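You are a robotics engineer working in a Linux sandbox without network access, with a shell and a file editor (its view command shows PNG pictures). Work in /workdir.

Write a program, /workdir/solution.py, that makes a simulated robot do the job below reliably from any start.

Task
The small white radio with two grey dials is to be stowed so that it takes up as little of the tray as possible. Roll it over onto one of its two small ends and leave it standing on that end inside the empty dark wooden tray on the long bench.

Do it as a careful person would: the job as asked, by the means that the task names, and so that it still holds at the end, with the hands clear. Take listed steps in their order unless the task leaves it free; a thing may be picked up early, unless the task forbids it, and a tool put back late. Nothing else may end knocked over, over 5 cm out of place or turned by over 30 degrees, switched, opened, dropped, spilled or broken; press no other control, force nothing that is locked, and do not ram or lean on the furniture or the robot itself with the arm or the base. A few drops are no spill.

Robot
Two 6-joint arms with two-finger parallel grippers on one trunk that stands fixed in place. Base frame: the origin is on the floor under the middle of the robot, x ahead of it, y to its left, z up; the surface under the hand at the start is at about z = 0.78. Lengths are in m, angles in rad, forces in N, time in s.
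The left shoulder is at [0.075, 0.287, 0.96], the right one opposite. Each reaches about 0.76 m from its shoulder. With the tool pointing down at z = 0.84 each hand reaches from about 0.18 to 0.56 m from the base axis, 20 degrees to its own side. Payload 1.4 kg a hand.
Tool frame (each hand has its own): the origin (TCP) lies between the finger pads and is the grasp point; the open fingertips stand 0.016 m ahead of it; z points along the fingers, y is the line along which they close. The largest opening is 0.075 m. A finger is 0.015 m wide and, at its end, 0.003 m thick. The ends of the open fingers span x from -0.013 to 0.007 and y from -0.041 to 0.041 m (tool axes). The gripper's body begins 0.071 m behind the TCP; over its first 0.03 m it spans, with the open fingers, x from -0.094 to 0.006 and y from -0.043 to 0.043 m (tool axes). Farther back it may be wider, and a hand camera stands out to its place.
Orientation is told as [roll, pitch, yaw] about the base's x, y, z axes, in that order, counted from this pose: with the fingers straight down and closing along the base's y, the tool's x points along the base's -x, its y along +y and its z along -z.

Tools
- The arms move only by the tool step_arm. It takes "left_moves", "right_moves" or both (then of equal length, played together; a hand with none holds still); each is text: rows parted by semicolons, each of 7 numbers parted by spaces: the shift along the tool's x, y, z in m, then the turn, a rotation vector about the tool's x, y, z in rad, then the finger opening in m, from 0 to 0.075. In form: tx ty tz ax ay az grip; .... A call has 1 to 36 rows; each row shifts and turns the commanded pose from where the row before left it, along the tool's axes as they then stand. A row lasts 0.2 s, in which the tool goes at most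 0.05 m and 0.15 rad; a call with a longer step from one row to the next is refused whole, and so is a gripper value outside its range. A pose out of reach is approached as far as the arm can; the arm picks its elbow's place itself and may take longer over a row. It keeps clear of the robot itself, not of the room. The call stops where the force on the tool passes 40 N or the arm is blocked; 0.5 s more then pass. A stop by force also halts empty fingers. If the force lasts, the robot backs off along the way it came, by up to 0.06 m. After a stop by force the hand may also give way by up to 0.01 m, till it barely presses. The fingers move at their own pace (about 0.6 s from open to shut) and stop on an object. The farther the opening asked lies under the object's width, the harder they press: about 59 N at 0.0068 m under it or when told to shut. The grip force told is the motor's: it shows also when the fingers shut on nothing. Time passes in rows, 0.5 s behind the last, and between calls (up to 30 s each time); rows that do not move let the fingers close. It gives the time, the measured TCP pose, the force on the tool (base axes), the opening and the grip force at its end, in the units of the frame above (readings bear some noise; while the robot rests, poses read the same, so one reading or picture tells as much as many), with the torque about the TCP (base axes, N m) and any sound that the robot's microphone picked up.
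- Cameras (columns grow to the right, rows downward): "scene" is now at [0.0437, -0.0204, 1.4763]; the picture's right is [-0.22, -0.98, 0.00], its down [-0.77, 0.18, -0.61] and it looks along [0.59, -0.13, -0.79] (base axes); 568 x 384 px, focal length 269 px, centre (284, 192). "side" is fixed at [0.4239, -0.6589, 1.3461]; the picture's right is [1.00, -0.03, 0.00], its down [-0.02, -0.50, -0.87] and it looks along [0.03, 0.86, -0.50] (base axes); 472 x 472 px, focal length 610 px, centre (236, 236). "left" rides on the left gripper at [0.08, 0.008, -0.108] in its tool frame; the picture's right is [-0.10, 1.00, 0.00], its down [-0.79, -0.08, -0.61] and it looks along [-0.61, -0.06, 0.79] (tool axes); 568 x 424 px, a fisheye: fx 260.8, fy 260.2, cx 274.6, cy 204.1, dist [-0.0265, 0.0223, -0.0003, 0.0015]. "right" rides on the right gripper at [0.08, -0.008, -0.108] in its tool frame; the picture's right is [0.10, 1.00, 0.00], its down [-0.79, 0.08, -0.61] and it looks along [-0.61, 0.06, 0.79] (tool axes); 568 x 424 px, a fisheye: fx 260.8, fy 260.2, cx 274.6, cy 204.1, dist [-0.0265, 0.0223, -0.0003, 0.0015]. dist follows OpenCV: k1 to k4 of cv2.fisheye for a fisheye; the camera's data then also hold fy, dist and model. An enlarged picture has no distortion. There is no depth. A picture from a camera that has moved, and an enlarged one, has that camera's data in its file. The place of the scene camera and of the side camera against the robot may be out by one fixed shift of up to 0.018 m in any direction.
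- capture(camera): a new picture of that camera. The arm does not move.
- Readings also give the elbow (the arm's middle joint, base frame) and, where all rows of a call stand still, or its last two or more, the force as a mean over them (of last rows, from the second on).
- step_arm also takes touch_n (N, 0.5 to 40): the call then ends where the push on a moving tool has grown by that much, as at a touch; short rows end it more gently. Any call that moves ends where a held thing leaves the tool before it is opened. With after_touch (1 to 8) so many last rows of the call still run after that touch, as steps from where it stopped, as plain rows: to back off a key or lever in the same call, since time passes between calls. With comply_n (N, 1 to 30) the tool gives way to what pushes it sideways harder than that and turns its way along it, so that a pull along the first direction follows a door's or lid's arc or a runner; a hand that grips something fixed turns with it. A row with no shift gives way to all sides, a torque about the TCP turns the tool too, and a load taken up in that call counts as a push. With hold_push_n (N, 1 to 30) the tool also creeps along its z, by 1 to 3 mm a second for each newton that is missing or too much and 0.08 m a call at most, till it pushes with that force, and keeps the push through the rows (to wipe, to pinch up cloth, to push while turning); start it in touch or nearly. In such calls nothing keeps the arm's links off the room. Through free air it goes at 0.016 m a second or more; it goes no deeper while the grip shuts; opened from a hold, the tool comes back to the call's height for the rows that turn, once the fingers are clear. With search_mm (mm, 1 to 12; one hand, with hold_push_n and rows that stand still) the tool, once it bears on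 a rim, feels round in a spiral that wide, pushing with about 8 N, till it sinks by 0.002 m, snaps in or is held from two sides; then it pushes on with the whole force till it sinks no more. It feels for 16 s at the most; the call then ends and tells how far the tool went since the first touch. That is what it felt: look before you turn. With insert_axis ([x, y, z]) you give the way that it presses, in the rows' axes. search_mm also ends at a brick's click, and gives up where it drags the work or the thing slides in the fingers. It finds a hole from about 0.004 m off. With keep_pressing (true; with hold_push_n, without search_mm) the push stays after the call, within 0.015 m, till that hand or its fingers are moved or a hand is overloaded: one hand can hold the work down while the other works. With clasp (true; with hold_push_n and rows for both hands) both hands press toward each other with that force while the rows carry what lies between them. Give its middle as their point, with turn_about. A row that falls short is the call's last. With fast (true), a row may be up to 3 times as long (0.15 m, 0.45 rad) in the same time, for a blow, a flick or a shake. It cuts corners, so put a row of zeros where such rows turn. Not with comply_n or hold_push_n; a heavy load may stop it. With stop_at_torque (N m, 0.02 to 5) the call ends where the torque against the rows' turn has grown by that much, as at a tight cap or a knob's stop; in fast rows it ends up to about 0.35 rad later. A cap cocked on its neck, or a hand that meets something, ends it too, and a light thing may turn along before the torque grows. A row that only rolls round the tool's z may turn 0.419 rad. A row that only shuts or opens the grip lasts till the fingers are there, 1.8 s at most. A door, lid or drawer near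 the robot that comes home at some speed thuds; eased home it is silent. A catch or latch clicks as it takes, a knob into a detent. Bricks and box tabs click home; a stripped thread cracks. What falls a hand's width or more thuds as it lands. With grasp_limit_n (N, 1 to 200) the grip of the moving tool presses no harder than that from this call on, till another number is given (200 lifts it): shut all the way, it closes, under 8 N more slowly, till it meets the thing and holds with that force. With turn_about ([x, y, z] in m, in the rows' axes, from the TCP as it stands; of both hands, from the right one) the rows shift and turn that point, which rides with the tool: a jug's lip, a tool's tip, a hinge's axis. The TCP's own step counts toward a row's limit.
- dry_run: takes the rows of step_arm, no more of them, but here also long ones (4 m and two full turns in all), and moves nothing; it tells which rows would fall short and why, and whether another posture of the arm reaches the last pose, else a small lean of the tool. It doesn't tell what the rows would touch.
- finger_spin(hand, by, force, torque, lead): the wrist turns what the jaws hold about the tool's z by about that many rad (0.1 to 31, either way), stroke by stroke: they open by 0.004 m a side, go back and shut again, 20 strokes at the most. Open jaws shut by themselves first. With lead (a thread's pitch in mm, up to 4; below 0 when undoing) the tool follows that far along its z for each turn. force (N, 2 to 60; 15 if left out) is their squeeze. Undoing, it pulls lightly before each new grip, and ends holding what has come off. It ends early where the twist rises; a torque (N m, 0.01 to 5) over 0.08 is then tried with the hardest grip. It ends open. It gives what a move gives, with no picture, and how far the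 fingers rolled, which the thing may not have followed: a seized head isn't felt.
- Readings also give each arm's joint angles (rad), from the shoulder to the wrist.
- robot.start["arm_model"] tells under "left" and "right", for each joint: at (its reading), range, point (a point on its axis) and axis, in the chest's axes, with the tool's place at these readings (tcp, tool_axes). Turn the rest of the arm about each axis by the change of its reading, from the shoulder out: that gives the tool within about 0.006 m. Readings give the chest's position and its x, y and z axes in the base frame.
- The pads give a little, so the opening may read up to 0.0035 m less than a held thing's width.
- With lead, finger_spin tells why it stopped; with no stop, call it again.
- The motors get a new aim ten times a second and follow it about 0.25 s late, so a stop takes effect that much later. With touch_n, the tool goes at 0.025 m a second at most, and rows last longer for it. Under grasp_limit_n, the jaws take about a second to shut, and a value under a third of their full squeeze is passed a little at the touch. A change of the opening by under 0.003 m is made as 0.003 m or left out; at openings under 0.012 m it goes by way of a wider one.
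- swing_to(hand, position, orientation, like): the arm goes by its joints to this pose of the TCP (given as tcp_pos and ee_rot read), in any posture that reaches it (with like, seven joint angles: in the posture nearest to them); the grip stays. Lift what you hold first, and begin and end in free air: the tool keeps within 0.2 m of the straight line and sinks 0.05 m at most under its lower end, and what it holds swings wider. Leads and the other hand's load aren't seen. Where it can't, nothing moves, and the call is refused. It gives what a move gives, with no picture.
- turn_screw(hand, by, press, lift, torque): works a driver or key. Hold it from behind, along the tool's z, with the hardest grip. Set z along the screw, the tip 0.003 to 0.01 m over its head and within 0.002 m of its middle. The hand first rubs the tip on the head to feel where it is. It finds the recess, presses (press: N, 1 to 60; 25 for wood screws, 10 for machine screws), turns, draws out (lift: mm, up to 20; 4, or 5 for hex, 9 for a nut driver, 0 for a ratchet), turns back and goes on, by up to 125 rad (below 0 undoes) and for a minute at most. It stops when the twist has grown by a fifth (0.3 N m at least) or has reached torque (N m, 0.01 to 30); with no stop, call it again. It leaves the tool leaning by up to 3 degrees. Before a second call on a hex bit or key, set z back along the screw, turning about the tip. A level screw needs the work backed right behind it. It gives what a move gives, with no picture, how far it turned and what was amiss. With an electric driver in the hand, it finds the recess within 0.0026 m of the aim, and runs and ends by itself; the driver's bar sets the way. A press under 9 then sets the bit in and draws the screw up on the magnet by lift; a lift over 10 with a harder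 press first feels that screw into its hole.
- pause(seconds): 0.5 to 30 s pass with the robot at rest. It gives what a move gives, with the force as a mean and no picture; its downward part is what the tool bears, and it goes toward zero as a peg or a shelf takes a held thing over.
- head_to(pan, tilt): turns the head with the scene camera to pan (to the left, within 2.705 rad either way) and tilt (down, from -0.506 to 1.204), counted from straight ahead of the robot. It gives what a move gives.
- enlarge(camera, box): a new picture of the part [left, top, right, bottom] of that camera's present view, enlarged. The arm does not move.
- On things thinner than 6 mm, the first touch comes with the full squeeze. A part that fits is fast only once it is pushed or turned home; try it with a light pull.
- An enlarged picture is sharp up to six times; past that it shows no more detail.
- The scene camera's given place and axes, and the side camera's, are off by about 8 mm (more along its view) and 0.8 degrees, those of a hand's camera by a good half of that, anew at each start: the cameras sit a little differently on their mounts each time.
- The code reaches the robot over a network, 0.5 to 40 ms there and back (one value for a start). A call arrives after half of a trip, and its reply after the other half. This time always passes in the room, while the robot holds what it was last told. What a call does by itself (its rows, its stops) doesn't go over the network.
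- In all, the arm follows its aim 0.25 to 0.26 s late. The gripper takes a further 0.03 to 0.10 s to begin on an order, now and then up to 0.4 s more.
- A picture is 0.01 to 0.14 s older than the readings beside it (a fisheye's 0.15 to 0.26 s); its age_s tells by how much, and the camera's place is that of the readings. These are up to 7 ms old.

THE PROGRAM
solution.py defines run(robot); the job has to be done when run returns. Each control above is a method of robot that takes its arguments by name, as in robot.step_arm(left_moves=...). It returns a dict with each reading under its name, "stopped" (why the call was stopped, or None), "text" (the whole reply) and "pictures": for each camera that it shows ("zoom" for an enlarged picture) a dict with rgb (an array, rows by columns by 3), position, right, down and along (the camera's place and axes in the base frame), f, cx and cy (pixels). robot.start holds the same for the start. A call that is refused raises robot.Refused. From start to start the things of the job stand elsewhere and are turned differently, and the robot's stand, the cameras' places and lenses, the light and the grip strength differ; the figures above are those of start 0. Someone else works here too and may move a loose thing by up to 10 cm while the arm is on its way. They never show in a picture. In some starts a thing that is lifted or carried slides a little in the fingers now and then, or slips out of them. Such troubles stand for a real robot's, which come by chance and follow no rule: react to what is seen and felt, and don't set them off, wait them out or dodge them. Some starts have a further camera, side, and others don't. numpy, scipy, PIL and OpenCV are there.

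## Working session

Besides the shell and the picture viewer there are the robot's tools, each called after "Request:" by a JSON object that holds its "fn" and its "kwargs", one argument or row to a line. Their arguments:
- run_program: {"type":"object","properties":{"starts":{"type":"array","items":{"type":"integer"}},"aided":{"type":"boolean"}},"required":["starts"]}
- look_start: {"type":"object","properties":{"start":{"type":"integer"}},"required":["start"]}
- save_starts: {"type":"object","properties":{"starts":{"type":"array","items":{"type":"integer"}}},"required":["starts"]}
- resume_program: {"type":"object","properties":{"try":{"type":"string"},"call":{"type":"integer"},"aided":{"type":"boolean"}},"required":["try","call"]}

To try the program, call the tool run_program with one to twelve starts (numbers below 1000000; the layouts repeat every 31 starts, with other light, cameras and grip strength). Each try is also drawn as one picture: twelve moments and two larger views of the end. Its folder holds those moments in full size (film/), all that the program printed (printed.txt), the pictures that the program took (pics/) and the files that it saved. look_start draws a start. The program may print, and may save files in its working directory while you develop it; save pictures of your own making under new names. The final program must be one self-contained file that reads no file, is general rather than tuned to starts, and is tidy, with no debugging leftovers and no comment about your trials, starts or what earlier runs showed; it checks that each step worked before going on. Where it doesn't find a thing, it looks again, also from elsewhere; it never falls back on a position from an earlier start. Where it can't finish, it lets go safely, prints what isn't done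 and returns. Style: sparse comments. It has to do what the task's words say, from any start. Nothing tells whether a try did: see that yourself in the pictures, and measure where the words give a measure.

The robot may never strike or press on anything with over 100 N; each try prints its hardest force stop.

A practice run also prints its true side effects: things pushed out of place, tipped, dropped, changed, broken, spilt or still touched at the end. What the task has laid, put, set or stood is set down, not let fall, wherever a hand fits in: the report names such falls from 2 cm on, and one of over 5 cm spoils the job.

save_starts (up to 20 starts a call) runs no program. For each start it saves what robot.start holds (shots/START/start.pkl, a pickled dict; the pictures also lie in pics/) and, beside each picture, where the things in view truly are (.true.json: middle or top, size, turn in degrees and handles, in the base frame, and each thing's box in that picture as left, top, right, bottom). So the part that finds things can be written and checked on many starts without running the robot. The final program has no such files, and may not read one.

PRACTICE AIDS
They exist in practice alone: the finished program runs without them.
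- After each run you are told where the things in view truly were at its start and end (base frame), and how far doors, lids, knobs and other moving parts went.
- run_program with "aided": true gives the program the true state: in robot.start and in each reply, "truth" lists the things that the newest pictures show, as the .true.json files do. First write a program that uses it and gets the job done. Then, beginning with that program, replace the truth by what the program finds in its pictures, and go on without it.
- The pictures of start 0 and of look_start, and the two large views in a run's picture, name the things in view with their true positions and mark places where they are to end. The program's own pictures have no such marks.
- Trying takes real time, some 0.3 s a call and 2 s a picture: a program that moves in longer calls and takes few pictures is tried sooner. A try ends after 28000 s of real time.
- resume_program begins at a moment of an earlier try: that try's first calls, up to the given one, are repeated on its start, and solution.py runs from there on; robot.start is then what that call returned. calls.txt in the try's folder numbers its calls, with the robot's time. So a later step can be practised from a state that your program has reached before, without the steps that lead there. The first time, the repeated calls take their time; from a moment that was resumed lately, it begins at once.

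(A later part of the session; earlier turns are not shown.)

```bash
cd /workdir && sed -n 1,515p solution.py
```

```text
"""Roll the white radio onto one of its small ends and stand it inside the wooden tray."""
import itertools
from collections import namedtuple

import cv2
import numpy as np
from scipy import ndimage
from scipy.spatial.transform import Rotation

BENCH = 0.78
UP = np.array([0.0, 0.0, 1.0])

# Rounded boxes. The radio's x runs along it, its y across its faces, its z toward the dials.
Shape = namedtuple("Shape", "half radius")
RADIO = Shape(np.array([0.075, 0.030, 0.035]), 0.018)
TRAY = Shape(np.array([0.125, 0.135, 0.0275]), 0.004)
DIAL_TOPS = np.array([[-0.033, -0.003, 0.052], [0.033, -0.003, 0.052]])
DIAL_RADIUS = 0.011
RADIO_WEIGHT = 5.0
TRAY_WALL = 0.010
TRAY_FLOOR = 0.004
WOOD = np.array([168.0, 125.0, 77.0])

OPEN = 0.075
FINGERTIP = 0.016
TOOL_DOWN = np.diag([-1.0, 1.0, -1.0])
WRIST_IN_TOOL = np.array([-0.044, 0.0, -0.1663])


class Setback(Exception):
    """A step did not work out."""


# ---------------------------------------------------------------- poses

def pose(rotation=None, position=(0, 0, 0)):
    result = np.eye(4)
    if rotation is not None:
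        result[:3, :3] = rotation
    result[:3, 3] = position
    return result


def turn(vector):
    return Rotation.from_rotvec(vector).as_matrix()


def turn_between(a, b):
    """The smallest rotation that takes direction a to direction b."""
    axis = np.cross(a, b)
    length = np.linalg.norm(axis)
    return turn(axis / max(length, 1e-9) * np.arctan2(length, a @ b))


def shifted(poses, offset):
    result = np.array(poses)
    result[..., :3, 3] += offset
    return result


def transform(poses, points):
    return points @ np.swapaxes(poses[..., :3, :3], -1, -2) + poses[..., None, :3, 3]


def local(frame, points):
    return (points - frame[:3, 3]) @ frame[:3, :3]


def difference(a, b):
    """Shift and rotation vector that lead from pose a to pose b, in a's axes."""
    step = np.linalg.inv(a) @ b
    return step[:3, 3], Rotation.from_matrix(step[:3, :3]).as_rotvec()


def gap(a, b):
    return tuple(np.linalg.norm(part) for part in difference(a, b))


def unit(vectors):
    return vectors / np.maximum(np.linalg.norm(vectors, axis=-1, keepdims=True), 1e-12)


def lattice(extent, pitch, heights=(0.0,)):
    line = np.arange(-extent, extent + pitch / 2, pitch)
    return np.array(list(itertools.product(line, line, heights)))


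def box_distance(points, half, radius=0.0):
    excess = np.abs(points) - (half - radius)
    outside = np.linalg.norm(np.maximum(excess, 0), axis=-1)
    return outside + np.minimum(excess.max(axis=-1), 0) - radius


# ---------------------------------------------------------------- arm

class Kinematics:
    """Closed-form kinematics of one arm; joint vectors leave out the robot's fixed third entry."""
    MOVING = [0, 1, 3, 4, 5, 6]
    STIFFNESS = np.array([80.0, 80.0, 80.0, 10.0, 10.0, 10.0])
    FRICTION = np.array([0.0035, 0.010, 0.006, 0.005, 0.006, 0.004])
    UPRIGHT = np.array([0, 0, 1, 1, 1, 0]) * np.pi / 2

    def __init__(self, model, chest):
        self.axes = unit(np.array(model["axis"])[self.MOVING])
        self.points = np.array(model["point"])[self.MOVING] + chest
        self.at = np.array(model["at"])[self.MOVING]
        self.limits = np.array(model["range"])[self.MOVING]
        self.tool = pose(Rotation.from_matrix(np.array(model["tool_axes"]).T).as_matrix(),
                         np.array(model["tcp"]) + chest)
        moves = self._moves(self.UPRIGHT)
        points = np.array([transform(m, p[None])[0] for m, p in zip(moves, self.points)])
        axes = np.array([m[:3, :3] @ a for m, a in zip(moves, self.axes)])
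        wrist = transform(moves[-1] @ self.tool, WRIST_IN_TOOL[None])[0]
        self.signs = np.sign([axes[0, 2], axes[4, 0], -axes[5, 2]])
        self.base = np.append(points[0, :2], points[1, 2])
        self.shoulder = points[1, 0] - points[0, 0]
        self.upper = points[2, 2] - points[1, 2]
        forearm = points[3] - points[2]
        self.fore, self.crook = np.hypot(forearm[0], forearm[2]), np.arctan2(forearm[2], forearm[0])
        self.drop = points[3, 2] - wrist[2]

    def _moves(self, joints):
        moves, total = [], np.eye(4)
        for axis, point, change in zip(self.axes, self.points, np.clip(joints, *self.limits.T) - self.at):
            rotation = turn(axis * change)
            total = total @ pose(rotation, point - rotation @ point)
            moves.append(total)
        return moves

    def forward(self, joints):
        return self._moves(joints)[-1] @ self.tool

    def inverse(self, tools):
        """Joint angles for tool poses, their margin to the limits (rad), and the wrist motors' places."""
        x, z = tools[..., :3, 0], tools[..., :3, 2]
        wrist = transform(tools, WRIST_IN_TOOL[None])[..., 0, :]
        radial = unit((wrist - self.base) * [1, 1, 0])
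        pitch = np.arctan2(-(z * radial).sum(-1), -z[..., 2])
        sideways = np.arcsin(np.clip((z * np.cross(UP, radial)).sum(-1), -1, 1))
        cos, sin = np.cos(pitch)[..., None], np.sin(pitch)[..., None]
        ahead = cos * radial - sin * UP
        roll = np.arctan2(-(x * np.cross(z, ahead)).sum(-1), -(x * ahead).sum(-1))
        knuckle = wrist + self.drop * (sin * radial + cos * UP)
        out = ((knuckle - self.base) * radial).sum(-1) - self.shoulder
        height = knuckle[..., 2] - self.base[2]
        cos_bend = (out ** 2 + height ** 2 - self.upper ** 2 - self.fore ** 2) / (2 * self.upper * self.fore)
        bend = np.arccos(np.clip(cos_bend, -1, 1))
        lean = np.arctan2(out, height) - np.arctan2(self.fore * np.sin(bend), self.upper + self.fore * np.cos(bend))
        elbow = bend + self.crook
        joints = np.stack([self.signs[0] * np.arctan2(radial[..., 1], radial[..., 0]), lean, elbow,
                           pitch - lean - elbow + np.pi, self.signs[1] * sideways + np.pi / 2,
                           self.signs[2] * roll], axis=-1)
        margin = np.minimum(joints - self.limits[:, 0], self.limits[:, 1] - joints).min(-1)
        margin = np.minimum(margin, 4 * (0.95 - cos_bend))
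        return joints, margin, np.stack([knuckle, wrist + 0.065 * ahead], axis=-2)

    def sag(self, joints, load):
        """How far each joint gives way under a weight (N) in the fingers."""
        moves = self._moves(joints)
        held = (moves[-1] @ self.tool @ [0, 0, 0.015, 1])[:3]
        levers = [m[:3, :3] @ axis @ np.cross(UP, held - transform(m, point[None])[0])
                  for m, axis, point in zip(moves, self.axes, self.points)]
        return load * np.array(levers) / self.STIFFNESS

    def eased(self, tools, margin=0.12):
        """The tool poses, each tipped outward about its TCP as far as it takes to be well within reach."""
        tips = np.arange(0, 0.5, 0.02).reshape(-1, *[1] * (tools.ndim - 2))
        spins = tips[..., None] * np.cross(unit((tools[..., :3, 3] - self.base) * [1, 1, 0]), UP)
        options = np.array([tools] * len(tips))
        options[..., :3, :3] = turn(spins.reshape(-1, 3)).reshape(*spins.shape, 3) @ tools[..., :3, :3]
        best = np.argmax(np.minimum(self.inverse(options)[1], margin) - 0.4 * tips, axis=0)
        return np.take_along_axis(options, best[None, ..., None, None], axis=0)[0]

    def heading(self, tool):
        return self.signs[0] * self.inverse(tool)[0][0]

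    def retracted(self, heading):
        """A pose close to the shoulder, high above everything on the bench."""
        rotation = turn(heading * UP)
        return pose(rotation @ TOOL_DOWN, rotation @ [0.24, 0, 1.01] + self.base * [1, 1, 0])

    def path(self, *waypoints):
        """Tool poses that lead through the waypoints, evenly spaced in the joints."""
        joints = self.inverse(np.array(waypoints))[0]
        poses = []
        for a, b in zip(joints, joints[1:]):
            probe = [self.forward(q) for q in np.linspace(a, b, 5)]
            steps = np.array([gap(p, q) for p, q in zip(probe, probe[1:])]) / [0.032, 0.11]
            count = max(1, int(np.ceil(max(4 * steps.max(), np.abs(b - a).max() / 0.1))))
            poses += [self.forward(q) for q in np.linspace(a, b, count + 1)[1:]]
        return np.array(poses)


# ---------------------------------------------------------------- planning

def hand_spheres():
    """Spheres (x, y, z, radius) in the tool frame that cover the open hand and its camera."""
    edges = [((0.004, 0.040, 0.014, 0.003), (0.0, 0.053, -0.060, 0.010)),
             ((-0.008, 0.040, 0.014, 0.003), (-0.084, 0.052, -0.058, 0.009))]
    finger = [tuple(sphere) for tip, root in edges for sphere in np.linspace(tip, root, 6)]
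    finger.append((-0.045, 0.054, -0.058, 0.010))
    body = [(x, y, -0.086, 0.015) for x in (-0.007, -0.032, -0.057, -0.082) for y in (0.0, 0.03)]
    rest = [(-0.044, 0, -0.125, 0.033), (-0.044, 0, -0.17, 0.035), (0.088, 0, -0.118, 0.026),
            (0.055, 0, -0.122, 0.012), (0.02, 0, -0.125, 0.012)]
    mirrored = [(x, -y, z, r) for x, y, z, r in finger + body if y]
    return np.array(finger + body + rest + mirrored)


HAND = hand_spheres()
FINGERS = np.abs(HAND[:, 1]) > 0.035
PADS = np.array(list(itertools.product((-0.013, 0.007), (-OPEN / 2, OPEN / 2), (FINGERTIP, 0.0, -0.02, -0.04))))
CAMERA = np.array([[0.08, 0.0, -0.108]])
RADIO_CORNERS = np.array(list(itertools.product((-1, 1), repeat=3))) * RADIO.half
RADIO_EXTENT = np.vstack([RADIO_CORNERS, *(DIAL_TOPS + [0, side * DIAL_RADIUS, 0] for side in (-1, 1))])
RADIO_BELTS = np.vstack([RADIO_CORNERS * [length, 1, 1] for length in (0.2, 0.6)] + [RADIO_EXTENT])
MOUNT = (np.array([0.0, 0.0, 0.45]), np.array([0.15, 0.45, 0.45]))
RIM = BENCH + 2 * TRAY.half[2]
CARRY_HEIGHT = RIM + 0.045
HOVER = 0.03
STANDOFF = 0.085
STEPS_BACK = (0.02, 0.04, 0.06, STANDOFF)
AMPLE = 0.3

# `grip` is the tool's pose in the radio's frame, `goal` the pose in which the radio is to be left.
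Plan = namedtuple("Plan", "side grip goal ease score")


def dial_distance(points):
    """Distance of points, given in the radio's frame, from the nearer dial."""
    radial = np.hypot(np.abs(points[..., 0]) - DIAL_TOPS[1, 0], points[..., 1] - DIAL_TOPS[1, 1]) - DIAL_RADIUS
    axial = np.abs(points[..., 2] - DIAL_TOPS[1, 2] + 0.01) - 0.01
    return np.hypot(np.maximum(radial, 0), np.maximum(axial, 0)) + np.minimum(np.maximum(radial, axial), 0)


def radio_distance(points, rounding=0.0):
    return np.minimum(box_distance(points, RADIO.half, rounding), dial_distance(points))


def inside_tray(tray, points):
    """How far points lie inside the tray's walls, seen from above."""
    return -box_distance(local(tray, points)[..., :2], TRAY.half[:2] - TRAY_WALL)


def wall_distance(tray, points):
    above = local(tray, points)[..., 2] - TRAY.half[2]
    beside = np.abs(inside_tray(tray, points) + TRAY_WALL / 2) - TRAY_WALL / 2
    return np.hypot(np.maximum(above, 0), np.maximum(beside, 0)) + np.minimum(np.maximum(above, beside), 0)


def underside(radios):
    return transform(radios, RADIO_EXTENT)[..., 2].min(-1)


def top_axis(radio):
    """Index and sign of the radio's own axis that points up."""
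    index = int(np.argmax(np.abs(radio[2, :3])))
    return index, np.sign(radio[2, index])


def levelled(thing):
    index, sign = top_axis(thing)
    return pose(turn_between(sign * thing[:3, index], UP) @ thing[:3, :3], thing[:3, 3])


def backed_off(tools, distance=STANDOFF):
    return shifted(tools, -distance * tools[..., :3, 2])


def raised(arm, tools, grip):
    """The tool poses, moved up as far as it takes for the hand and the radio in it to pass over the tray."""
    for _ in range(2):
        hand = (transform(tools, HAND[:, :3])[..., 2] - HAND[:, 3]).min(-1)
        lowest = np.minimum(underside(tools @ np.linalg.inv(grip)), hand)
        tools = arm.eased(shifted(tools, np.maximum(CARRY_HEIGHT - lowest, 0)[..., None] * UP))
    return tools


def straddles(grips, dial_room=0.014):
    """Whether the open hand, at these poses in the radio's frame, touches neither body nor dials."""
    spheres = transform(grips, HAND[:, :3])
    body, dials = box_distance(spheres, RADIO.half) - HAND[:, 3], dial_distance(spheres) - HAND[:, 3]
    return np.all((body > np.where(FINGERS, 0.001, 0.012)) & (dials > np.where(FINGERS, 0.004, dial_room)), axis=-1)


def centred(tools, radio):
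    """The tool poses, each moved across to where both open fingers keep farthest from the radio."""
    options = np.array([shifted(tools, step * tools[:, :3, 1]) for step in np.linspace(-0.008, 0.008, 33)])
    room = box_distance(local(radio, transform(options, PADS)), *RADIO).min(-1)
    return options[np.argmax(room, axis=0), np.arange(len(tools))]


def squared(grip):
    """The grip once the shut fingers have brought the radio into line between them."""
    closing = np.round(grip[:3, 1])
    return pose(turn_between(grip[:3, 1], closing) @ grip[:3, :3], grip[:3, 3] * (1 - np.abs(closing)))


class Room:
    """Tray and radio on the bench. `clutter` tells for points how likely something else stands there."""

    def __init__(self, tray, radio, clutter):
        self.tray, self.radio, self.clutter = tray, radio, clutter

    def floor(self, points):
        return BENCH + TRAY_FLOOR * (inside_tray(self.tray, points) > 0)

    def distance(self, points):
        return np.min([wall_distance(self.tray, points), box_distance(points - MOUNT[0], MOUNT[1]),
                       points[..., 2] - self.floor(points)], axis=0)

    def ease(self, arm, tools):
        """1 where the arm has ample room in its joints and around the hand, 0 or less where it has none."""
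        _, margin, motors = arm.inverse(tools)
        hand = (self.distance(transform(tools, HAND[:, :3])) - HAND[:, 3]).min(-1)
        clearance = np.minimum(hand, self.distance(motors).min(-1) - 0.045)
        return np.minimum(np.minimum(margin / 0.2, (clearance - 0.005) / 0.02), 1)

    def clearance(self, arm, tools):
        """The distance of the empty hand and the wrist from the radio and everything else."""
        points = np.concatenate([transform(tools, HAND[:, :3]), arm.inverse(tools)[2]], axis=-2)
        distance = np.minimum(self.distance(points), radio_distance(local(self.radio, points)))
        return (distance - [*HAND[:, 3], 0.045, 0.045]).min(-1)

    def route(self, arm, start, end):
        """A path for the empty hand, bent up and toward the shoulder to keep well off radio and tray."""
        path = arm.path(start, end)
        along = np.arange(1, len(path) + 1)[:, None] / len(path)
        arch = np.minimum(1, 3 * np.minimum(along, 1 - along))
        inward = unit((arm.base - path[:, :3, 3]) * [1, 1, 0])

        def bent(size):
            return arm.eased(shifted(path, arch * (size[0] * UP + size[1] * inward)), margin=0.0)

        def cost(size):
            tools = bent(size)
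            closeness = np.maximum(0.07 - self.clearance(arm, tools), 0) / 0.02
            return np.sum(closeness ** 2 + (np.minimum(arm.inverse(tools)[1], 0) / 0.05) ** 2) + sum(size)

        return arm.path(start, *bent(min(itertools.product((0, 0.03, 0.06, 0.09), repeat=2), key=cost))[::-3][::-1])

    def way_over(self, arm, start, end, grip):
        """A path over the tray's rim for the loaded hand, to above its end. It rolls only as far as it must."""
        radio = np.linalg.inv(grip)
        turning = np.concatenate([start[None], arm.path(start, raised(arm, end, grip))])
        centres = (turning @ radio)[:, :3, 3] - arm.base
        headings = np.arctan2(centres[:, 1], centres[:, 0])
        turning[:, :3, :3] = turn(np.outer(headings[-1] - headings, UP)) @ turning[:, :3, :3]
        turning = raised(arm, shifted(turning, (end @ radio - turning @ radio)[:, :3, 3]), grip)
        first = max(np.flatnonzero(self.ease(arm, turning[:-1]) < AMPLE) + 1, default=0)
        return raised(arm, arm.path(start, turning[first]), grip)

    def way_round(self, arm, start, end, grip):
        """A path that rolls the radio about its middle, down at the end's height as far as the walls allow."""
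        radio = np.linalg.inv(grip)
        tools = np.concatenate([start[None], arm.path(start, end)])
        radios = tools @ radio
        offsets = np.linspace(radios[0, :3, 3], radios[-1, :3, 3], len(tools)) - radios[:, :3, 3]
        offsets[:, 2] = underside(radios[-1]) - underside(radios)
        lifts = np.arange(0, 0.1, 0.005)
        options = arm.eased(np.array([shifted(tools, offsets + lift * UP) for lift in lifts]), margin=0.04)
        walls = wall_distance(self.tray, transform(options @ radio, RADIO_BELTS)).min(-1) - 0.028
        hands = self.distance(transform(options, HAND[:, :3])) - HAND[:, 3] - 0.02
        motors = self.distance(arm.inverse(options)[2]) - 0.06
        room = np.minimum(walls, np.concatenate([hands, motors], axis=-1).min(-1))
        needed = (lifts[:, None] * (room < min(room[0, -1], 0) - 0.001)).max(0)
        needed[0] = -offsets[0, 2]
        steps = np.arange(len(tools))
        heights = np.maximum((needed - 0.012 * np.abs(steps[:, None] - steps)).max(1), 0)
        tools = arm.eased(shifted(tools, offsets + heights[:, None] * UP), margin=0.04)
        return arm.path(start, *tools[2:-1:2], end)


def hooking(grasp, radio, side):
    """Poses that lead the fingers past sides with little room to spare.

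    The hand is canted, lays the lower finger against its side of the radio and then straightens as it goes in."""
    index, sign = top_axis(radio)
    up, across = sign * radio[:3, index], side * grasp[:3, 1]
    tips = backed_off(grasp, -FINGERTIP)
    steepness = -grasp[:3, 2] @ up
    tips = backed_off(tips, (RADIO.half[index] + 0.002 - (tips - radio)[:3, 3] @ up) / steepness)
    canted = pose(turn(0.25 * np.cross(up, across)) @ tips[:3, :3], tips[:3, 3])
    return backed_off(np.array([shifted(canted, 0.009 * across + 0.025 * up), shifted(canted, 0.009 * across),
                                shifted(canted, -0.007 * across),
                                shifted(backed_off(tips, -0.012 / steepness), -0.006 * across)]), FINGERTIP)


def grips(radio, shallow=0.0):
    """Tool poses in the radio's frame that keep off the dials, each with the end to go on top and a merit."""
    index, sign = top_axis(radio)
    axes = np.eye(3)
    closing = axes[2] if index == 1 else axes[1]
    if index == 0:
        sides = [(sign, face * axes[2], np.radians(np.arange(20, 91, 10))) for face in (-1, 1)]
    else:
        sides = [(end, sign * axes[index], np.radians(np.arange(0, 76, 5))) for end in (-1, 1)]
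    for end, near, leans in sides:
        for lean, flip, offset in itertools.product(leans, (-1, 1), (0.0, 0.01, 0.02, 0.03, 0.04)):
            z = -np.cos(lean) * near - np.sin(lean) * end * axes[0]
            y = flip * closing
            for height in shallow + np.array([0.004, 0.007, 0.010]):
                grip = pose(np.column_stack([np.cross(y, z), y, z]), end * offset * axes[0] + height * near)
                if straddles(np.array([backed_off(grip, distance) for distance in (0, 0.02, 0.04)]), 0.02).all():
                    yield grip, end, -4 * offset - 150 * offset ** 2 - 10 * height - 20 * shallow
                    break


def standing_goals(room, end):
    """Poses of the radio on its end inside the tray, with a merit for lying near the middle."""
    upright = turn_between(np.array([end, 0.0, 0.0]), UP)
    offsets = lattice(0.05, 0.025, [TRAY_FLOOR + RADIO.half[0] - TRAY.half[2]])
    turns = [turn(yaw * UP) @ upright for yaw in np.radians(np.arange(0, 360, 10))]
    goals = [pose(rotation, place) for place in transform(room.tray, offsets) for rotation in turns]
    return np.array(goals), np.repeat(-4 * np.linalg.norm(offsets[:, :2], axis=1), len(turns))


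def slanted(goals, grip, slant):
    """The goals, tipped onto an edge so that the hand comes in more steeply."""
    tipped = goals @ pose(turn(slant * unit(np.cross(goals[0, 2, :3], grip[:3, 2]))))
    return shifted(tipped, (underside(goals) - underside(tipped))[:, None] * UP)


def grasp_rating(arm, room, radios, grip):
    """The ease of gripping radios so, and a merit for square fingers, a free view and distance from clutter."""
    grasps = radios @ grip
    nearest = arm.eased(grasps)
    tools = arm.eased(np.array([backed_off(nearest, step) for step in (0, *STEPS_BACK)]))
    tipped = np.linalg.norm(tools[0] - grasps, axis=(-2, -1)) / np.sqrt(2)
    ease = np.minimum(room.ease(arm, tools).min(0), 1 - tipped / 0.3)
    ease = ease * straddles(np.linalg.inv(radios) @ tools[:3]).all(0)
    skewed = np.linalg.norm((tools[0] - grasps)[..., :3, 1], axis=-1)
    sight = np.linspace(transform(grasps, CAMERA)[..., 0, :], radios[..., :3, 3], 20)
    blocked = wall_distance(room.tray, sight).min(0) < 0.005
    crowded = room.clutter(transform(grasps, HAND[:, :3])).mean(-1)
    return ease, -15 * skewed ** 2 - 0.3 * blocked - crowded


def way_out(grip, up):
    """Poses in the radio's frame that draw the open hand off it, and upward where body and dials leave room."""
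    for slope in (0.8, 0.4, 0.0):
        way = np.array([shifted(backed_off(grip, step), slope * step * up) for step in STEPS_BACK])
        if straddles(way).all():
            break
    return way


def place_ease(arm, room, goals, grip):
    """The ease of setting the radio down at these goals and of leaving it there."""
    up = goals[..., 2, :3].reshape(-1, 3)[0]
    tools = [grip, shifted(grip, HOVER * up), *way_out(grip, up)]
    return room.ease(arm, np.array([goals @ tool for tool in tools])).min(0)


def best_goal(side, arm, room, grip, goals, merits, cap=1.0):
    """The plan with the goal that suits this grip best, or None. Ease counts up to `cap`."""
    reachable = arm.inverse(goals @ grip)[1] > 0
    if not reachable.any():
        return None
    goals, merits = goals[reachable], merits[reachable]
    eases = place_ease(arm, room, goals, grip)
    scores = np.minimum(eases, cap) + 0.2 * eases + merits
    best = np.argmax(np.where(eases > 0, scores, -np.inf))
    return Plan(side, grip, goals[best], min(eases[best], cap), scores[best]) if eases[best] > 0 else None


def plans(arms, room, goals_for, shallow=0.0):
    """For each grip and arm that can take the radio, the best of the goals for the end that is gripped."""
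    for grip, end, grip_merit in grips(room.radio, shallow):
        for side, arm in arms.items():
            ease, merit = grasp_rating(arm, room, room.radio, grip)
            plan = ease > 0 and best_goal(side, arm, room, grip, *goals_for[end], cap=ease)
            if plan:
                camera_on_top = (plan.goal @ grip)[2, 0] > 0
                yield plan._replace(score=plan.score + 0.2 * ease + merit + grip_merit + 0.4 * camera_on_top)


def handy_places(arms, room, standing):
    """Free places on the bench, rated by how easily the radio could be stood in the tray from there."""
    lying = levelled(room.radio)
    spots = lattice(0.28, 0.04) + [0.45, 0.0, BENCH + lying[2, 3] - underside(lying)]
    turns = [turn(yaw * UP) @ lying[:3, :3] for yaw in np.radians(np.arange(0, 360, 20))]
    places = np.array([pose(rotation, spot) for spot in spots if 0.3 < spot[0] < 0.6 for rotation in turns])
    around = transform(places, np.vstack([RADIO_CORNERS * 1.2, RADIO_CORNERS * [0.4, 1.4, 1.4]]))
    around[..., 2] = BENCH
    places = places[(inside_tray(room.tray, around).max(-1) < -0.04) & (room.clutter(around).max(-1) < 0.5)]
    merits = np.full(len(places), -np.inf)
    for grip, end, grip_merit in grips(lying):
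        for side, arm in arms.items():
            reachable = arm.inverse(places @ grip)[1] > 0.15
            finish = reachable.any() and end * grip[0, 0] > 0 and best_goal(side, arm, room, grip, *standing[end])
            if finish:
                ease, merit = grasp_rating(arm, room, places[reachable], grip)
                merit += np.where(np.minimum(ease, finish.ease) > AMPLE, np.minimum(ease, finish.ease), -np.inf)
                merits[reachable] = np.maximum(merits[reachable], merit + grip_merit)
    merits -= 2 * np.linalg.norm(places[:, :3, 3] - lying[:3, 3], axis=1)
    return places[np.isfinite(merits)], merits[np.isfinite(merits)]


def choose_plan(arms, room, failed_grasps):
    """Straight into the tray where that is easy, else first to a handier place on the bench."""
    def merit(plan):
        repeats = sum(np.all(np.less(gap(room.radio @ plan.grip, grasp), (0.025, 0.2))) for grasp in failed_grasps)
        return plan.ease > AMPLE, plan.score - 0.1 * repeats ** 2

    standing = {end: standing_goals(room, end) for end in (-1, 1)}
    options = list(plans(arms, room, standing))
    if not any(plan.ease > AMPLE for plan in options):
        handy = handy_places(arms, room, standing)
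        for shallow in (0.0, 0.012):
            options += plans(arms, room, {-1: handy, 1: handy}, shallow)
    if not options:
        raise Setback("neither hand can get a grip on the radio where it lies")
    return max(options, key=merit)
```

```bash
cd /workdir && sed -n 516,820p solution.py
```

```text
# ---------------------------------------------------------------- seeing

def ramp(values, low, high):
    return np.clip((values - low) / (high - low), 0, 1)


def materials(rgb):
    """How much each pixel looks like each material; the bench's wood sets white balance and exposure."""
    logs = np.log(rgb + 3)
    red, green, blue = logs.transpose(2, 0, 1)
    bench = (red - blue > 0.6) & (red - green < 0.46 * (red - blue)) & (green > np.log(60))
    usual = np.log(WOOD)
    red, green, blue = (logs - (np.median(logs[bench], axis=0) - usual if bench.sum() > 500 else 0)).transpose(2, 0, 1)
    warmth, light = red - blue, green - usual[1]
    redness = (red - green) / np.maximum(warmth, 0.2)
    neutral = ramp(warmth, 0.55, 0.35)
    pale = neutral * ramp(light, -0.7, -0.3)
    brown = ramp(warmth, 0.25, 0.45) * np.maximum(ramp(redness, 0.44, 0.52), ramp(light, -0.7, -1.0))
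    tray = brown * ramp(light, -0.2, -0.5) * ramp(light, -2.6, -2.1)
    return {"light": light, "neutral": neutral, "pale": pale, "white": neutral * ramp(light, -0.1, 0.25),
            "wood": (1 - neutral) * ramp(redness, 0.54, 0.46), "tray": tray,
            "finger": ramp(light, -0.2, -0.6) * ramp(red - green, 0.3, 0.15)}


class View:
    """A picture with its camera. Each cover gives the distance of points from a thing that hides others."""

    def __init__(self, picture, *covers, correction=(0, 0, 0)):
        axes = np.column_stack([picture["right"], picture["down"], picture["along"]])
        self.correction = correction
        self.pose = pose(Rotation.from_matrix(axes).as_matrix(), np.add(picture["position"], correction))
        self.eye = self.pose[:3, 3]
        self.focal = np.array([picture["f"], picture.get("fy", picture["f"])])
        self.centre = np.array([picture["cx"], picture["cy"]]) - 0.5
        self.fisheye = picture["dist"] if picture.get("model") == "fisheye" else None
        self.rgb = cv2.GaussianBlur(picture["rgb"].astype(np.float32), (0, 0), 0.8)
        self.size = np.array(self.rgb.shape[1::-1])
        self.maps = materials(self.rgb)
        self.covers = list(covers)

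    def project(self, points):
        rays = local(self.pose, points)
        across = np.maximum(np.linalg.norm(rays[..., :2], axis=-1, keepdims=True), 1e-9)
        theta = np.minimum(np.arctan2(across, rays[..., 2:]), 1.5)
        if self.fisheye is None:
            spread = np.tan(theta)
        else:
            spread = theta * np.polyval([*self.fisheye[::-1], 1], theta ** 2)
        return self.centre + self.focal * rays[..., :2] / across * spread

    def in_frame(self, pixels):
        lit = self.fisheye is None or np.linalg.norm(pixels - self.centre, axis=-1) < 1.1 * self.focal[0]
        return ((pixels > 2) & (pixels < self.size - 3)).all(-1) & lit

    def in_sight(self, points, *covers):
        rays = points[:, None] + np.arange(0.004, 0.36, 0.005)[:, None] * unit(self.eye - points)[:, None]
        before_eye = (self.eye - rays) @ self.pose[:3, 2] < 0
        seen = self.in_frame(self.project(points))
        for distance in (*self.covers, *covers):
            seen &= ~((distance(rays) < -0.001) & before_eye).any(-1)
        return seen

    def sample(self, image, pixels):
        flat = pixels.reshape(-1, 2).T[::-1]
        return ndimage.map_coordinates(image, flat, order=1).reshape(pixels.shape[:-1])

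    def likeness(self, material, points):
        return self.sample(self.maps[material], self.project(points))


def radio_cover(radio, margin=0.0):
    return lambda points: radio_distance(local(radio, points), RADIO.radius) - margin


def tray_cover(tray):
    return lambda points: wall_distance(tray, points) - 0.003


def rounded_box(shape):
    grid = np.array([p for p in itertools.product(range(6), repeat=3) if sum(p) == 5], float)
    octant = shape.half - shape.radius + shape.radius * unit(np.sin(grid * np.pi / 10))
    return np.vstack([octant * signs for signs in itertools.product((-1, 1), repeat=3)])


def dial(top):
    angles = np.linspace(0, 2 * np.pi, 24, endpoint=False)
    ring = top + DIAL_RADIUS * np.column_stack([np.cos(angles), np.sin(angles), 0 * angles])
    return np.vstack([ring, ring - (top[2] - RADIO.half[2]) * UP])


# A model is a list of convex parts; `brightness` tells if a part is lighter or darker than what is around it.
Part = namedtuple("Part", "points material brightness samples")
RADIO_MODEL = [Part(rounded_box(RADIO), "pale", 1, 100), *(Part(dial(top), "neutral", -1, 24) for top in DIAL_TOPS)]
FINGER_WEDGE = np.array([[-3, 37.5, 16], [-3, 40.5, 16], [-18, 37.5, 1], [0, 47, -12]]) / 1000
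FINGER_MODEL = [Part(FINGER_WEDGE * [1, side, 1], "finger", -1, 60) for side in (-1, 1)]
TRAY_MODEL = [Part(rounded_box(TRAY), "tray", 0, 160)]

# Per part, `seen` is the share of its outline that is in sight and `found` the share that lies on an edge.
Sighting = namedtuple("Sighting", "pose seen found")


def outline(part, thing, eye):
    """Points on a part's outline as seen from the eye, and the outward normals there (base frame)."""
    points = transform(thing, part.points)
    rays = points - eye
    sight = unit(unit(rays).mean(0))
    flat = rays @ turn_between(UP, sight)
    hull = cv2.convexHull((flat[:, :2] / np.maximum(flat[:, 2:], 1e-3)).astype(np.float32), returnPoints=False)
    loop = points[np.append(hull, hull[0])]
    lengths = np.cumsum([0, *np.linalg.norm(np.diff(unit(loop - eye), axis=0), axis=1)])
    places = (np.arange(part.samples) + 0.5) / part.samples * lengths[-1]
    rim = np.column_stack([np.interp(places, lengths, column) for column in loop.T])
    segment = np.searchsorted(lengths, places)
    normals = unit(np.cross(loop[segment] - loop[segment - 1], rim - eye))
    return rim, normals * np.sign(((rim - points.mean(0)) * normals).sum(-1))[:, None]


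def search(view, model, poses, offsets, band):
    """Each pose, shifted to where the main part's outline matches best, with its score; the best first."""
    part = model[0]._replace(samples=48)
    found = []
    for thing in poses:
        rim, normals = outline(part, thing, view.eye)
        inner = view.likeness(part.material, rim - band * normals + offsets[:, None])
        outer = view.likeness(part.material, rim + band * normals + offsets[:, None])
        core = view.likeness(part.material, (rim[::3] + rim.mean(0)) / 2 + offsets[:, None])
        scores = (inner * (1 - 0.7 * outer)).mean(-1) * (0.7 + 0.3 * core.mean(-1))
        found.append((scores.max(), shifted(thing, offsets[np.argmax(scores)])))
    return sorted(found, key=lambda match: -match[0])


def edges(view, part, rim, normals, reach):
    """Look along each normal for the part's edge. Gives direction, distance (px), strength and px per m."""
    pixels = view.project(rim)
    stretch = (view.project(rim + 0.001 * normals) - pixels) / 0.001
    directions, scale = unit(stretch), np.median(np.linalg.norm(stretch, axis=-1))
    span = int(max(3, reach * scale))
    steps = np.arange(-span - 4, span + 5)
    lines = pixels[:, None] + steps[:, None] * directions[:, None]

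    def either_side(material):
        values = ndimage.uniform_filter1d(view.sample(view.maps[material], lines), 3, axis=1)
        return values[:, 1:-7], values[:, 7:-1]

    inner_light, outer_light = either_side("light")
    inside, outside = either_side(part.material)
    contrast = ramp(part.brightness * (inner_light - outer_light), 0.1, 0.35)
    outside = np.maximum(1 - outside, contrast)
    colours = np.stack([view.sample(channel, lines) for channel in view.rgb.transpose(2, 0, 1)], axis=-1)
    slope = np.linalg.norm(np.gradient(colours, axis=1), axis=-1)
    before, middle, after = slope[:, 3:-5], slope[:, 4:-4], slope[:, 5:-3]
    peaks = (middle >= before) & (middle > after)
    strength = inside * outside * peaks * middle / (middle + 3) * view.in_frame(lines[:, 4:-4])
    best = np.arange(len(rim)), np.argmax(strength * (1 - 0.4 * (steps[4:-4] / span) ** 2), axis=1)
    fraction = 0.5 * (after - before)[best] / np.maximum((2 * middle - before - after)[best], 1e-6)
    distance = steps[4:-4][best[1]] + np.clip(fraction, -0.5, 0.5)
    return directions, distance, ramp(strength[best], 0.1, 0.5), scale


def fit(view, model, guess, spread, start=None, reach=0.012):
    """Fit a pose to the edges in a view. `spread` says how far it may shift and turn along its own axes."""
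    thing = guess if start is None else start
    prior = np.diag(1 / np.array(spread) ** 2)
    nudges = np.array([pose(turn(n[3:]), n[:3]) for n in np.eye(6) * 1e-4])
    for reach in np.geomspace(reach, 0.002, 8):
        own = [radio_cover(thing)] if model is RADIO_MODEL else []
        seen, found, terms = np.zeros(len(model)), np.zeros(len(model)), []
        for index, part in enumerate(model):
            rim, normals = outline(part, thing, view.eye)
            visible = view.in_sight(rim, *own)
            if visible.sum() < 4:
                continue
            rim, normals = rim[visible], normals[visible]
            directions, distance, strength, scale = edges(view, part, rim, normals, reach)
            moved = view.project(transform(thing @ nudges, local(thing, rim))) - view.project(rim)
            terms.append(((moved * directions).sum(-1).T / 1e-4, distance, strength,
                          np.full(len(rim), max(1.0, 0.3 * reach * scale))))
            seen[index] = visible.mean()
            found[index] = np.sum(strength * (np.abs(distance) < max(1.5, 0.0012 * scale))) / part.samples
        if not terms:
            break
        rows, misses, weights, tolerances = map(np.concatenate, zip(*terms))
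        away, step = np.concatenate(difference(guess, thing)), np.zeros(6)
        for _ in range(5):
            trust = weights / (1 + ((misses - rows @ step) / tolerances) ** 2) / (2 * tolerances) ** 2
            step = np.linalg.solve(rows.T * trust @ rows + prior, rows.T * trust @ misses - prior @ away)
        thing = thing @ pose(turn(step[3:]), step[:3])
    return Sighting(thing, seen, found)


def seeds(view, material, height, size, count):
    """Places over the bench where a patch of that size stands out in that material."""
    grid = np.stack(np.meshgrid(np.arange(0.18, 0.9, 0.01), np.arange(-0.7, 0.7, 0.01), height), axis=-1)[:, :, 0]
    amount = view.likeness(material, grid)
    contrast = ndimage.gaussian_filter(amount, size * 25) - ndimage.gaussian_filter(amount, size * 75)
    peaks = (contrast == ndimage.maximum_filter(contrast, 7)) & (contrast > 0.1)
    return grid[peaks][np.argsort(-contrast[peaks])[:count]]


def spun(thing, step, full_turn=180):
    return [pose(turn(yaw * UP) @ thing[:3, :3], thing[:3, 3]) for yaw in np.radians(np.arange(0, full_turn, step))]


def resting_spread(thing, shift, tilt, yaw):
    return [shift] * 3 + [yaw if axis == top_axis(thing)[0] else tilt for axis in range(3)]


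def tray_candidates(view):
    places = seeds(view, "tray", BENCH + TRAY.half[2], 0.25, 4)
    poses = [thing for place in places for thing in spun(pose(None, place), 7.5)]
    return search(view, TRAY_MODEL, poses, lattice(0.08, 0.01), 0.012)


def refine_tray(view, guess):
    """The best fit near the guess, trying both ways round for the long side."""
    spread = resting_spread(guess, 0.02, 0.012, 0.1)
    matches = search(view, TRAY_MODEL, spun(guess, 90), lattice(0.02, 0.005), 0.008)
    fits = [fit(view, TRAY_MODEL, shifted(match, offset), spread, reach=0.016)
            for _, match in matches for offset in lattice(0.025, 0.025)]
    return max(fits, key=lambda sighting: sighting.found[0])


def agreement(sighting):
    """The share of the outline that lies on an edge, less the share that is in sight but does not."""
    return 2 * sighting.found[0] - sighting.seen[0]


def tray_near(view, expected):
    """The best fit for a tray that should appear within a few centimetres of the expected pose."""
    spread = resting_spread(expected, 0.015, 0.06, 0.06)
    starts = [shifted(expected, offset) for offset in lattice(0.04, 0.02, (-0.02, 0.0, 0.02))]
    fits = [fit(view, TRAY_MODEL, expected, spread, start, 0.015) for start in starts]
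    return max(fits, key=lambda sighting: agreement(sighting) - 3 * gap(expected, sighting.pose)[0])


def bench_poses(view, place, up, step, full_turn=180):
    """The radio with its own direction `up` on top, at each heading, in line with that place and on the bench."""
    thing = pose(turn_between(up, UP))
    ray = (view.eye - place) / (view.eye - place)[2]
    return spun(shifted(thing, place + (BENCH - underside(thing) - place[2]) * ray), step, full_turn)


def radio_candidates(view):
    """The best match for each white patch of about the radio's size."""
    matches = []
    for place in seeds(view, "white", BENCH + 0.05, 0.08, 8):
        poses = [thing for up in np.eye(3) for thing in bench_poses(view, place, up, 15)]
        matches.append(search(view, RADIO_MODEL, poses, lattice(0.048, 0.008), 0.007)[0])
    return sorted(matches, key=lambda match: -match[0])


def conviction(sighting):
    """How well body and dials bear a sighting out."""
    dials = np.sum(sighting.found[1:] - 0.4 * sighting.seen[1:])
    return sighting.found[0] / max(sighting.seen[0], 0.7) + 0.25 * dials


def with_dials(view, body, spread, reach):
    """The best fit of the whole radio, over the four ways in which it fills that body."""
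    flips = (np.eye(3), *(turn(np.pi * axis) for axis in np.eye(3)))
    return max((fit(view, RADIO_MODEL, body @ pose(flip), spread, reach=reach) for flip in flips), key=conviction)


def flat_radio(view, place):
    """The best fit near that place for a radio that rests on an end, on a face or upright."""
    fits = []
    for up in np.eye(3):
        body = search(view, RADIO_MODEL, bench_poses(view, place, up, 7.5), lattice(0.048, 0.006), 0.005)[0][1]
        spread = resting_spread(body, 0.02, 0.015, 0.15)
        fits.append(with_dials(view, levelled(fit(view, RADIO_MODEL[:1], body, spread).pose), spread, 0.004))
    return max(fits, key=conviction)


def leaning_radio(view, place):
    """The best fit near that place for a radio at any slant."""
    ups = [np.array([np.sin(pitch), np.cos(pitch) * np.sin(roll), np.cos(pitch) * np.cos(roll)])
           for pitch in np.radians(np.arange(0, 76, 15)) for roll in np.radians(np.arange(-60, 91, 30))]
    matches = [match for up in ups for match in
               search(view, RADIO_MODEL, bench_poses(view, place, up, 15, 360), lattice(0.024, 0.008), 0.006)[:2]]
    spread = [0.012] * 3 + [0.3] * 3
    bodies = [fit(view, RADIO_MODEL[:1], body, spread).pose for _, body in sorted(matches, key=lambda m: -m[0])[:12]]
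    return max((with_dials(view, body, spread, 0.008) for body in bodies), key=conviction)


def radio_near(view, radio, expected, tolerance):
    """The best fit for a radio that should appear within the tolerance of the expected pose."""
    offsets = lattice(tolerance, tolerance / 7, np.linspace(-0.5, 0.5, 5) * tolerance)
    match = search(view, RADIO_MODEL, [expected], offsets, 0.005)[0][1]
    starts = [expected, *(shifted(match, offset) for offset in lattice(0.012, 0.012))]
    doubt = 0.035 if gap(levelled(radio), radio)[1] < 0.01 else 0.1
    fits = [fit(view, RADIO_MODEL, radio, [0.02] * 3 + [doubt] * 3, start) for start in starts]
    return max(fits, key=lambda sighting: conviction(sighting) - 0.1 * gap(expected, sighting.pose)[0] / tolerance)


def hand_distance(points, width):
    """Roughly the distance of points, given in the tool frame, from the fingers and the gripper's body."""
    x, y, depth = points[..., 0], np.abs(points[..., 1]) - width / 2, 0.017 - points[..., 2]
    fingers = np.max([-y, y - 0.005 - 0.36 * depth, x - 0.009, -x - 0.014 - depth, -depth, depth - 0.09], axis=0)
    plate = np.max([0.083 - depth, depth - 0.105, x - 0.006, -x - 0.1, np.abs(points[..., 1]) - 0.046], axis=0)
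    wrist = np.maximum(0.083 - depth, np.hypot(x + 0.04, points[..., 1]) - 0.042)
    return np.min([fingers, plate, wrist], axis=0)


# ---------------------------------------------------------------- moving
```

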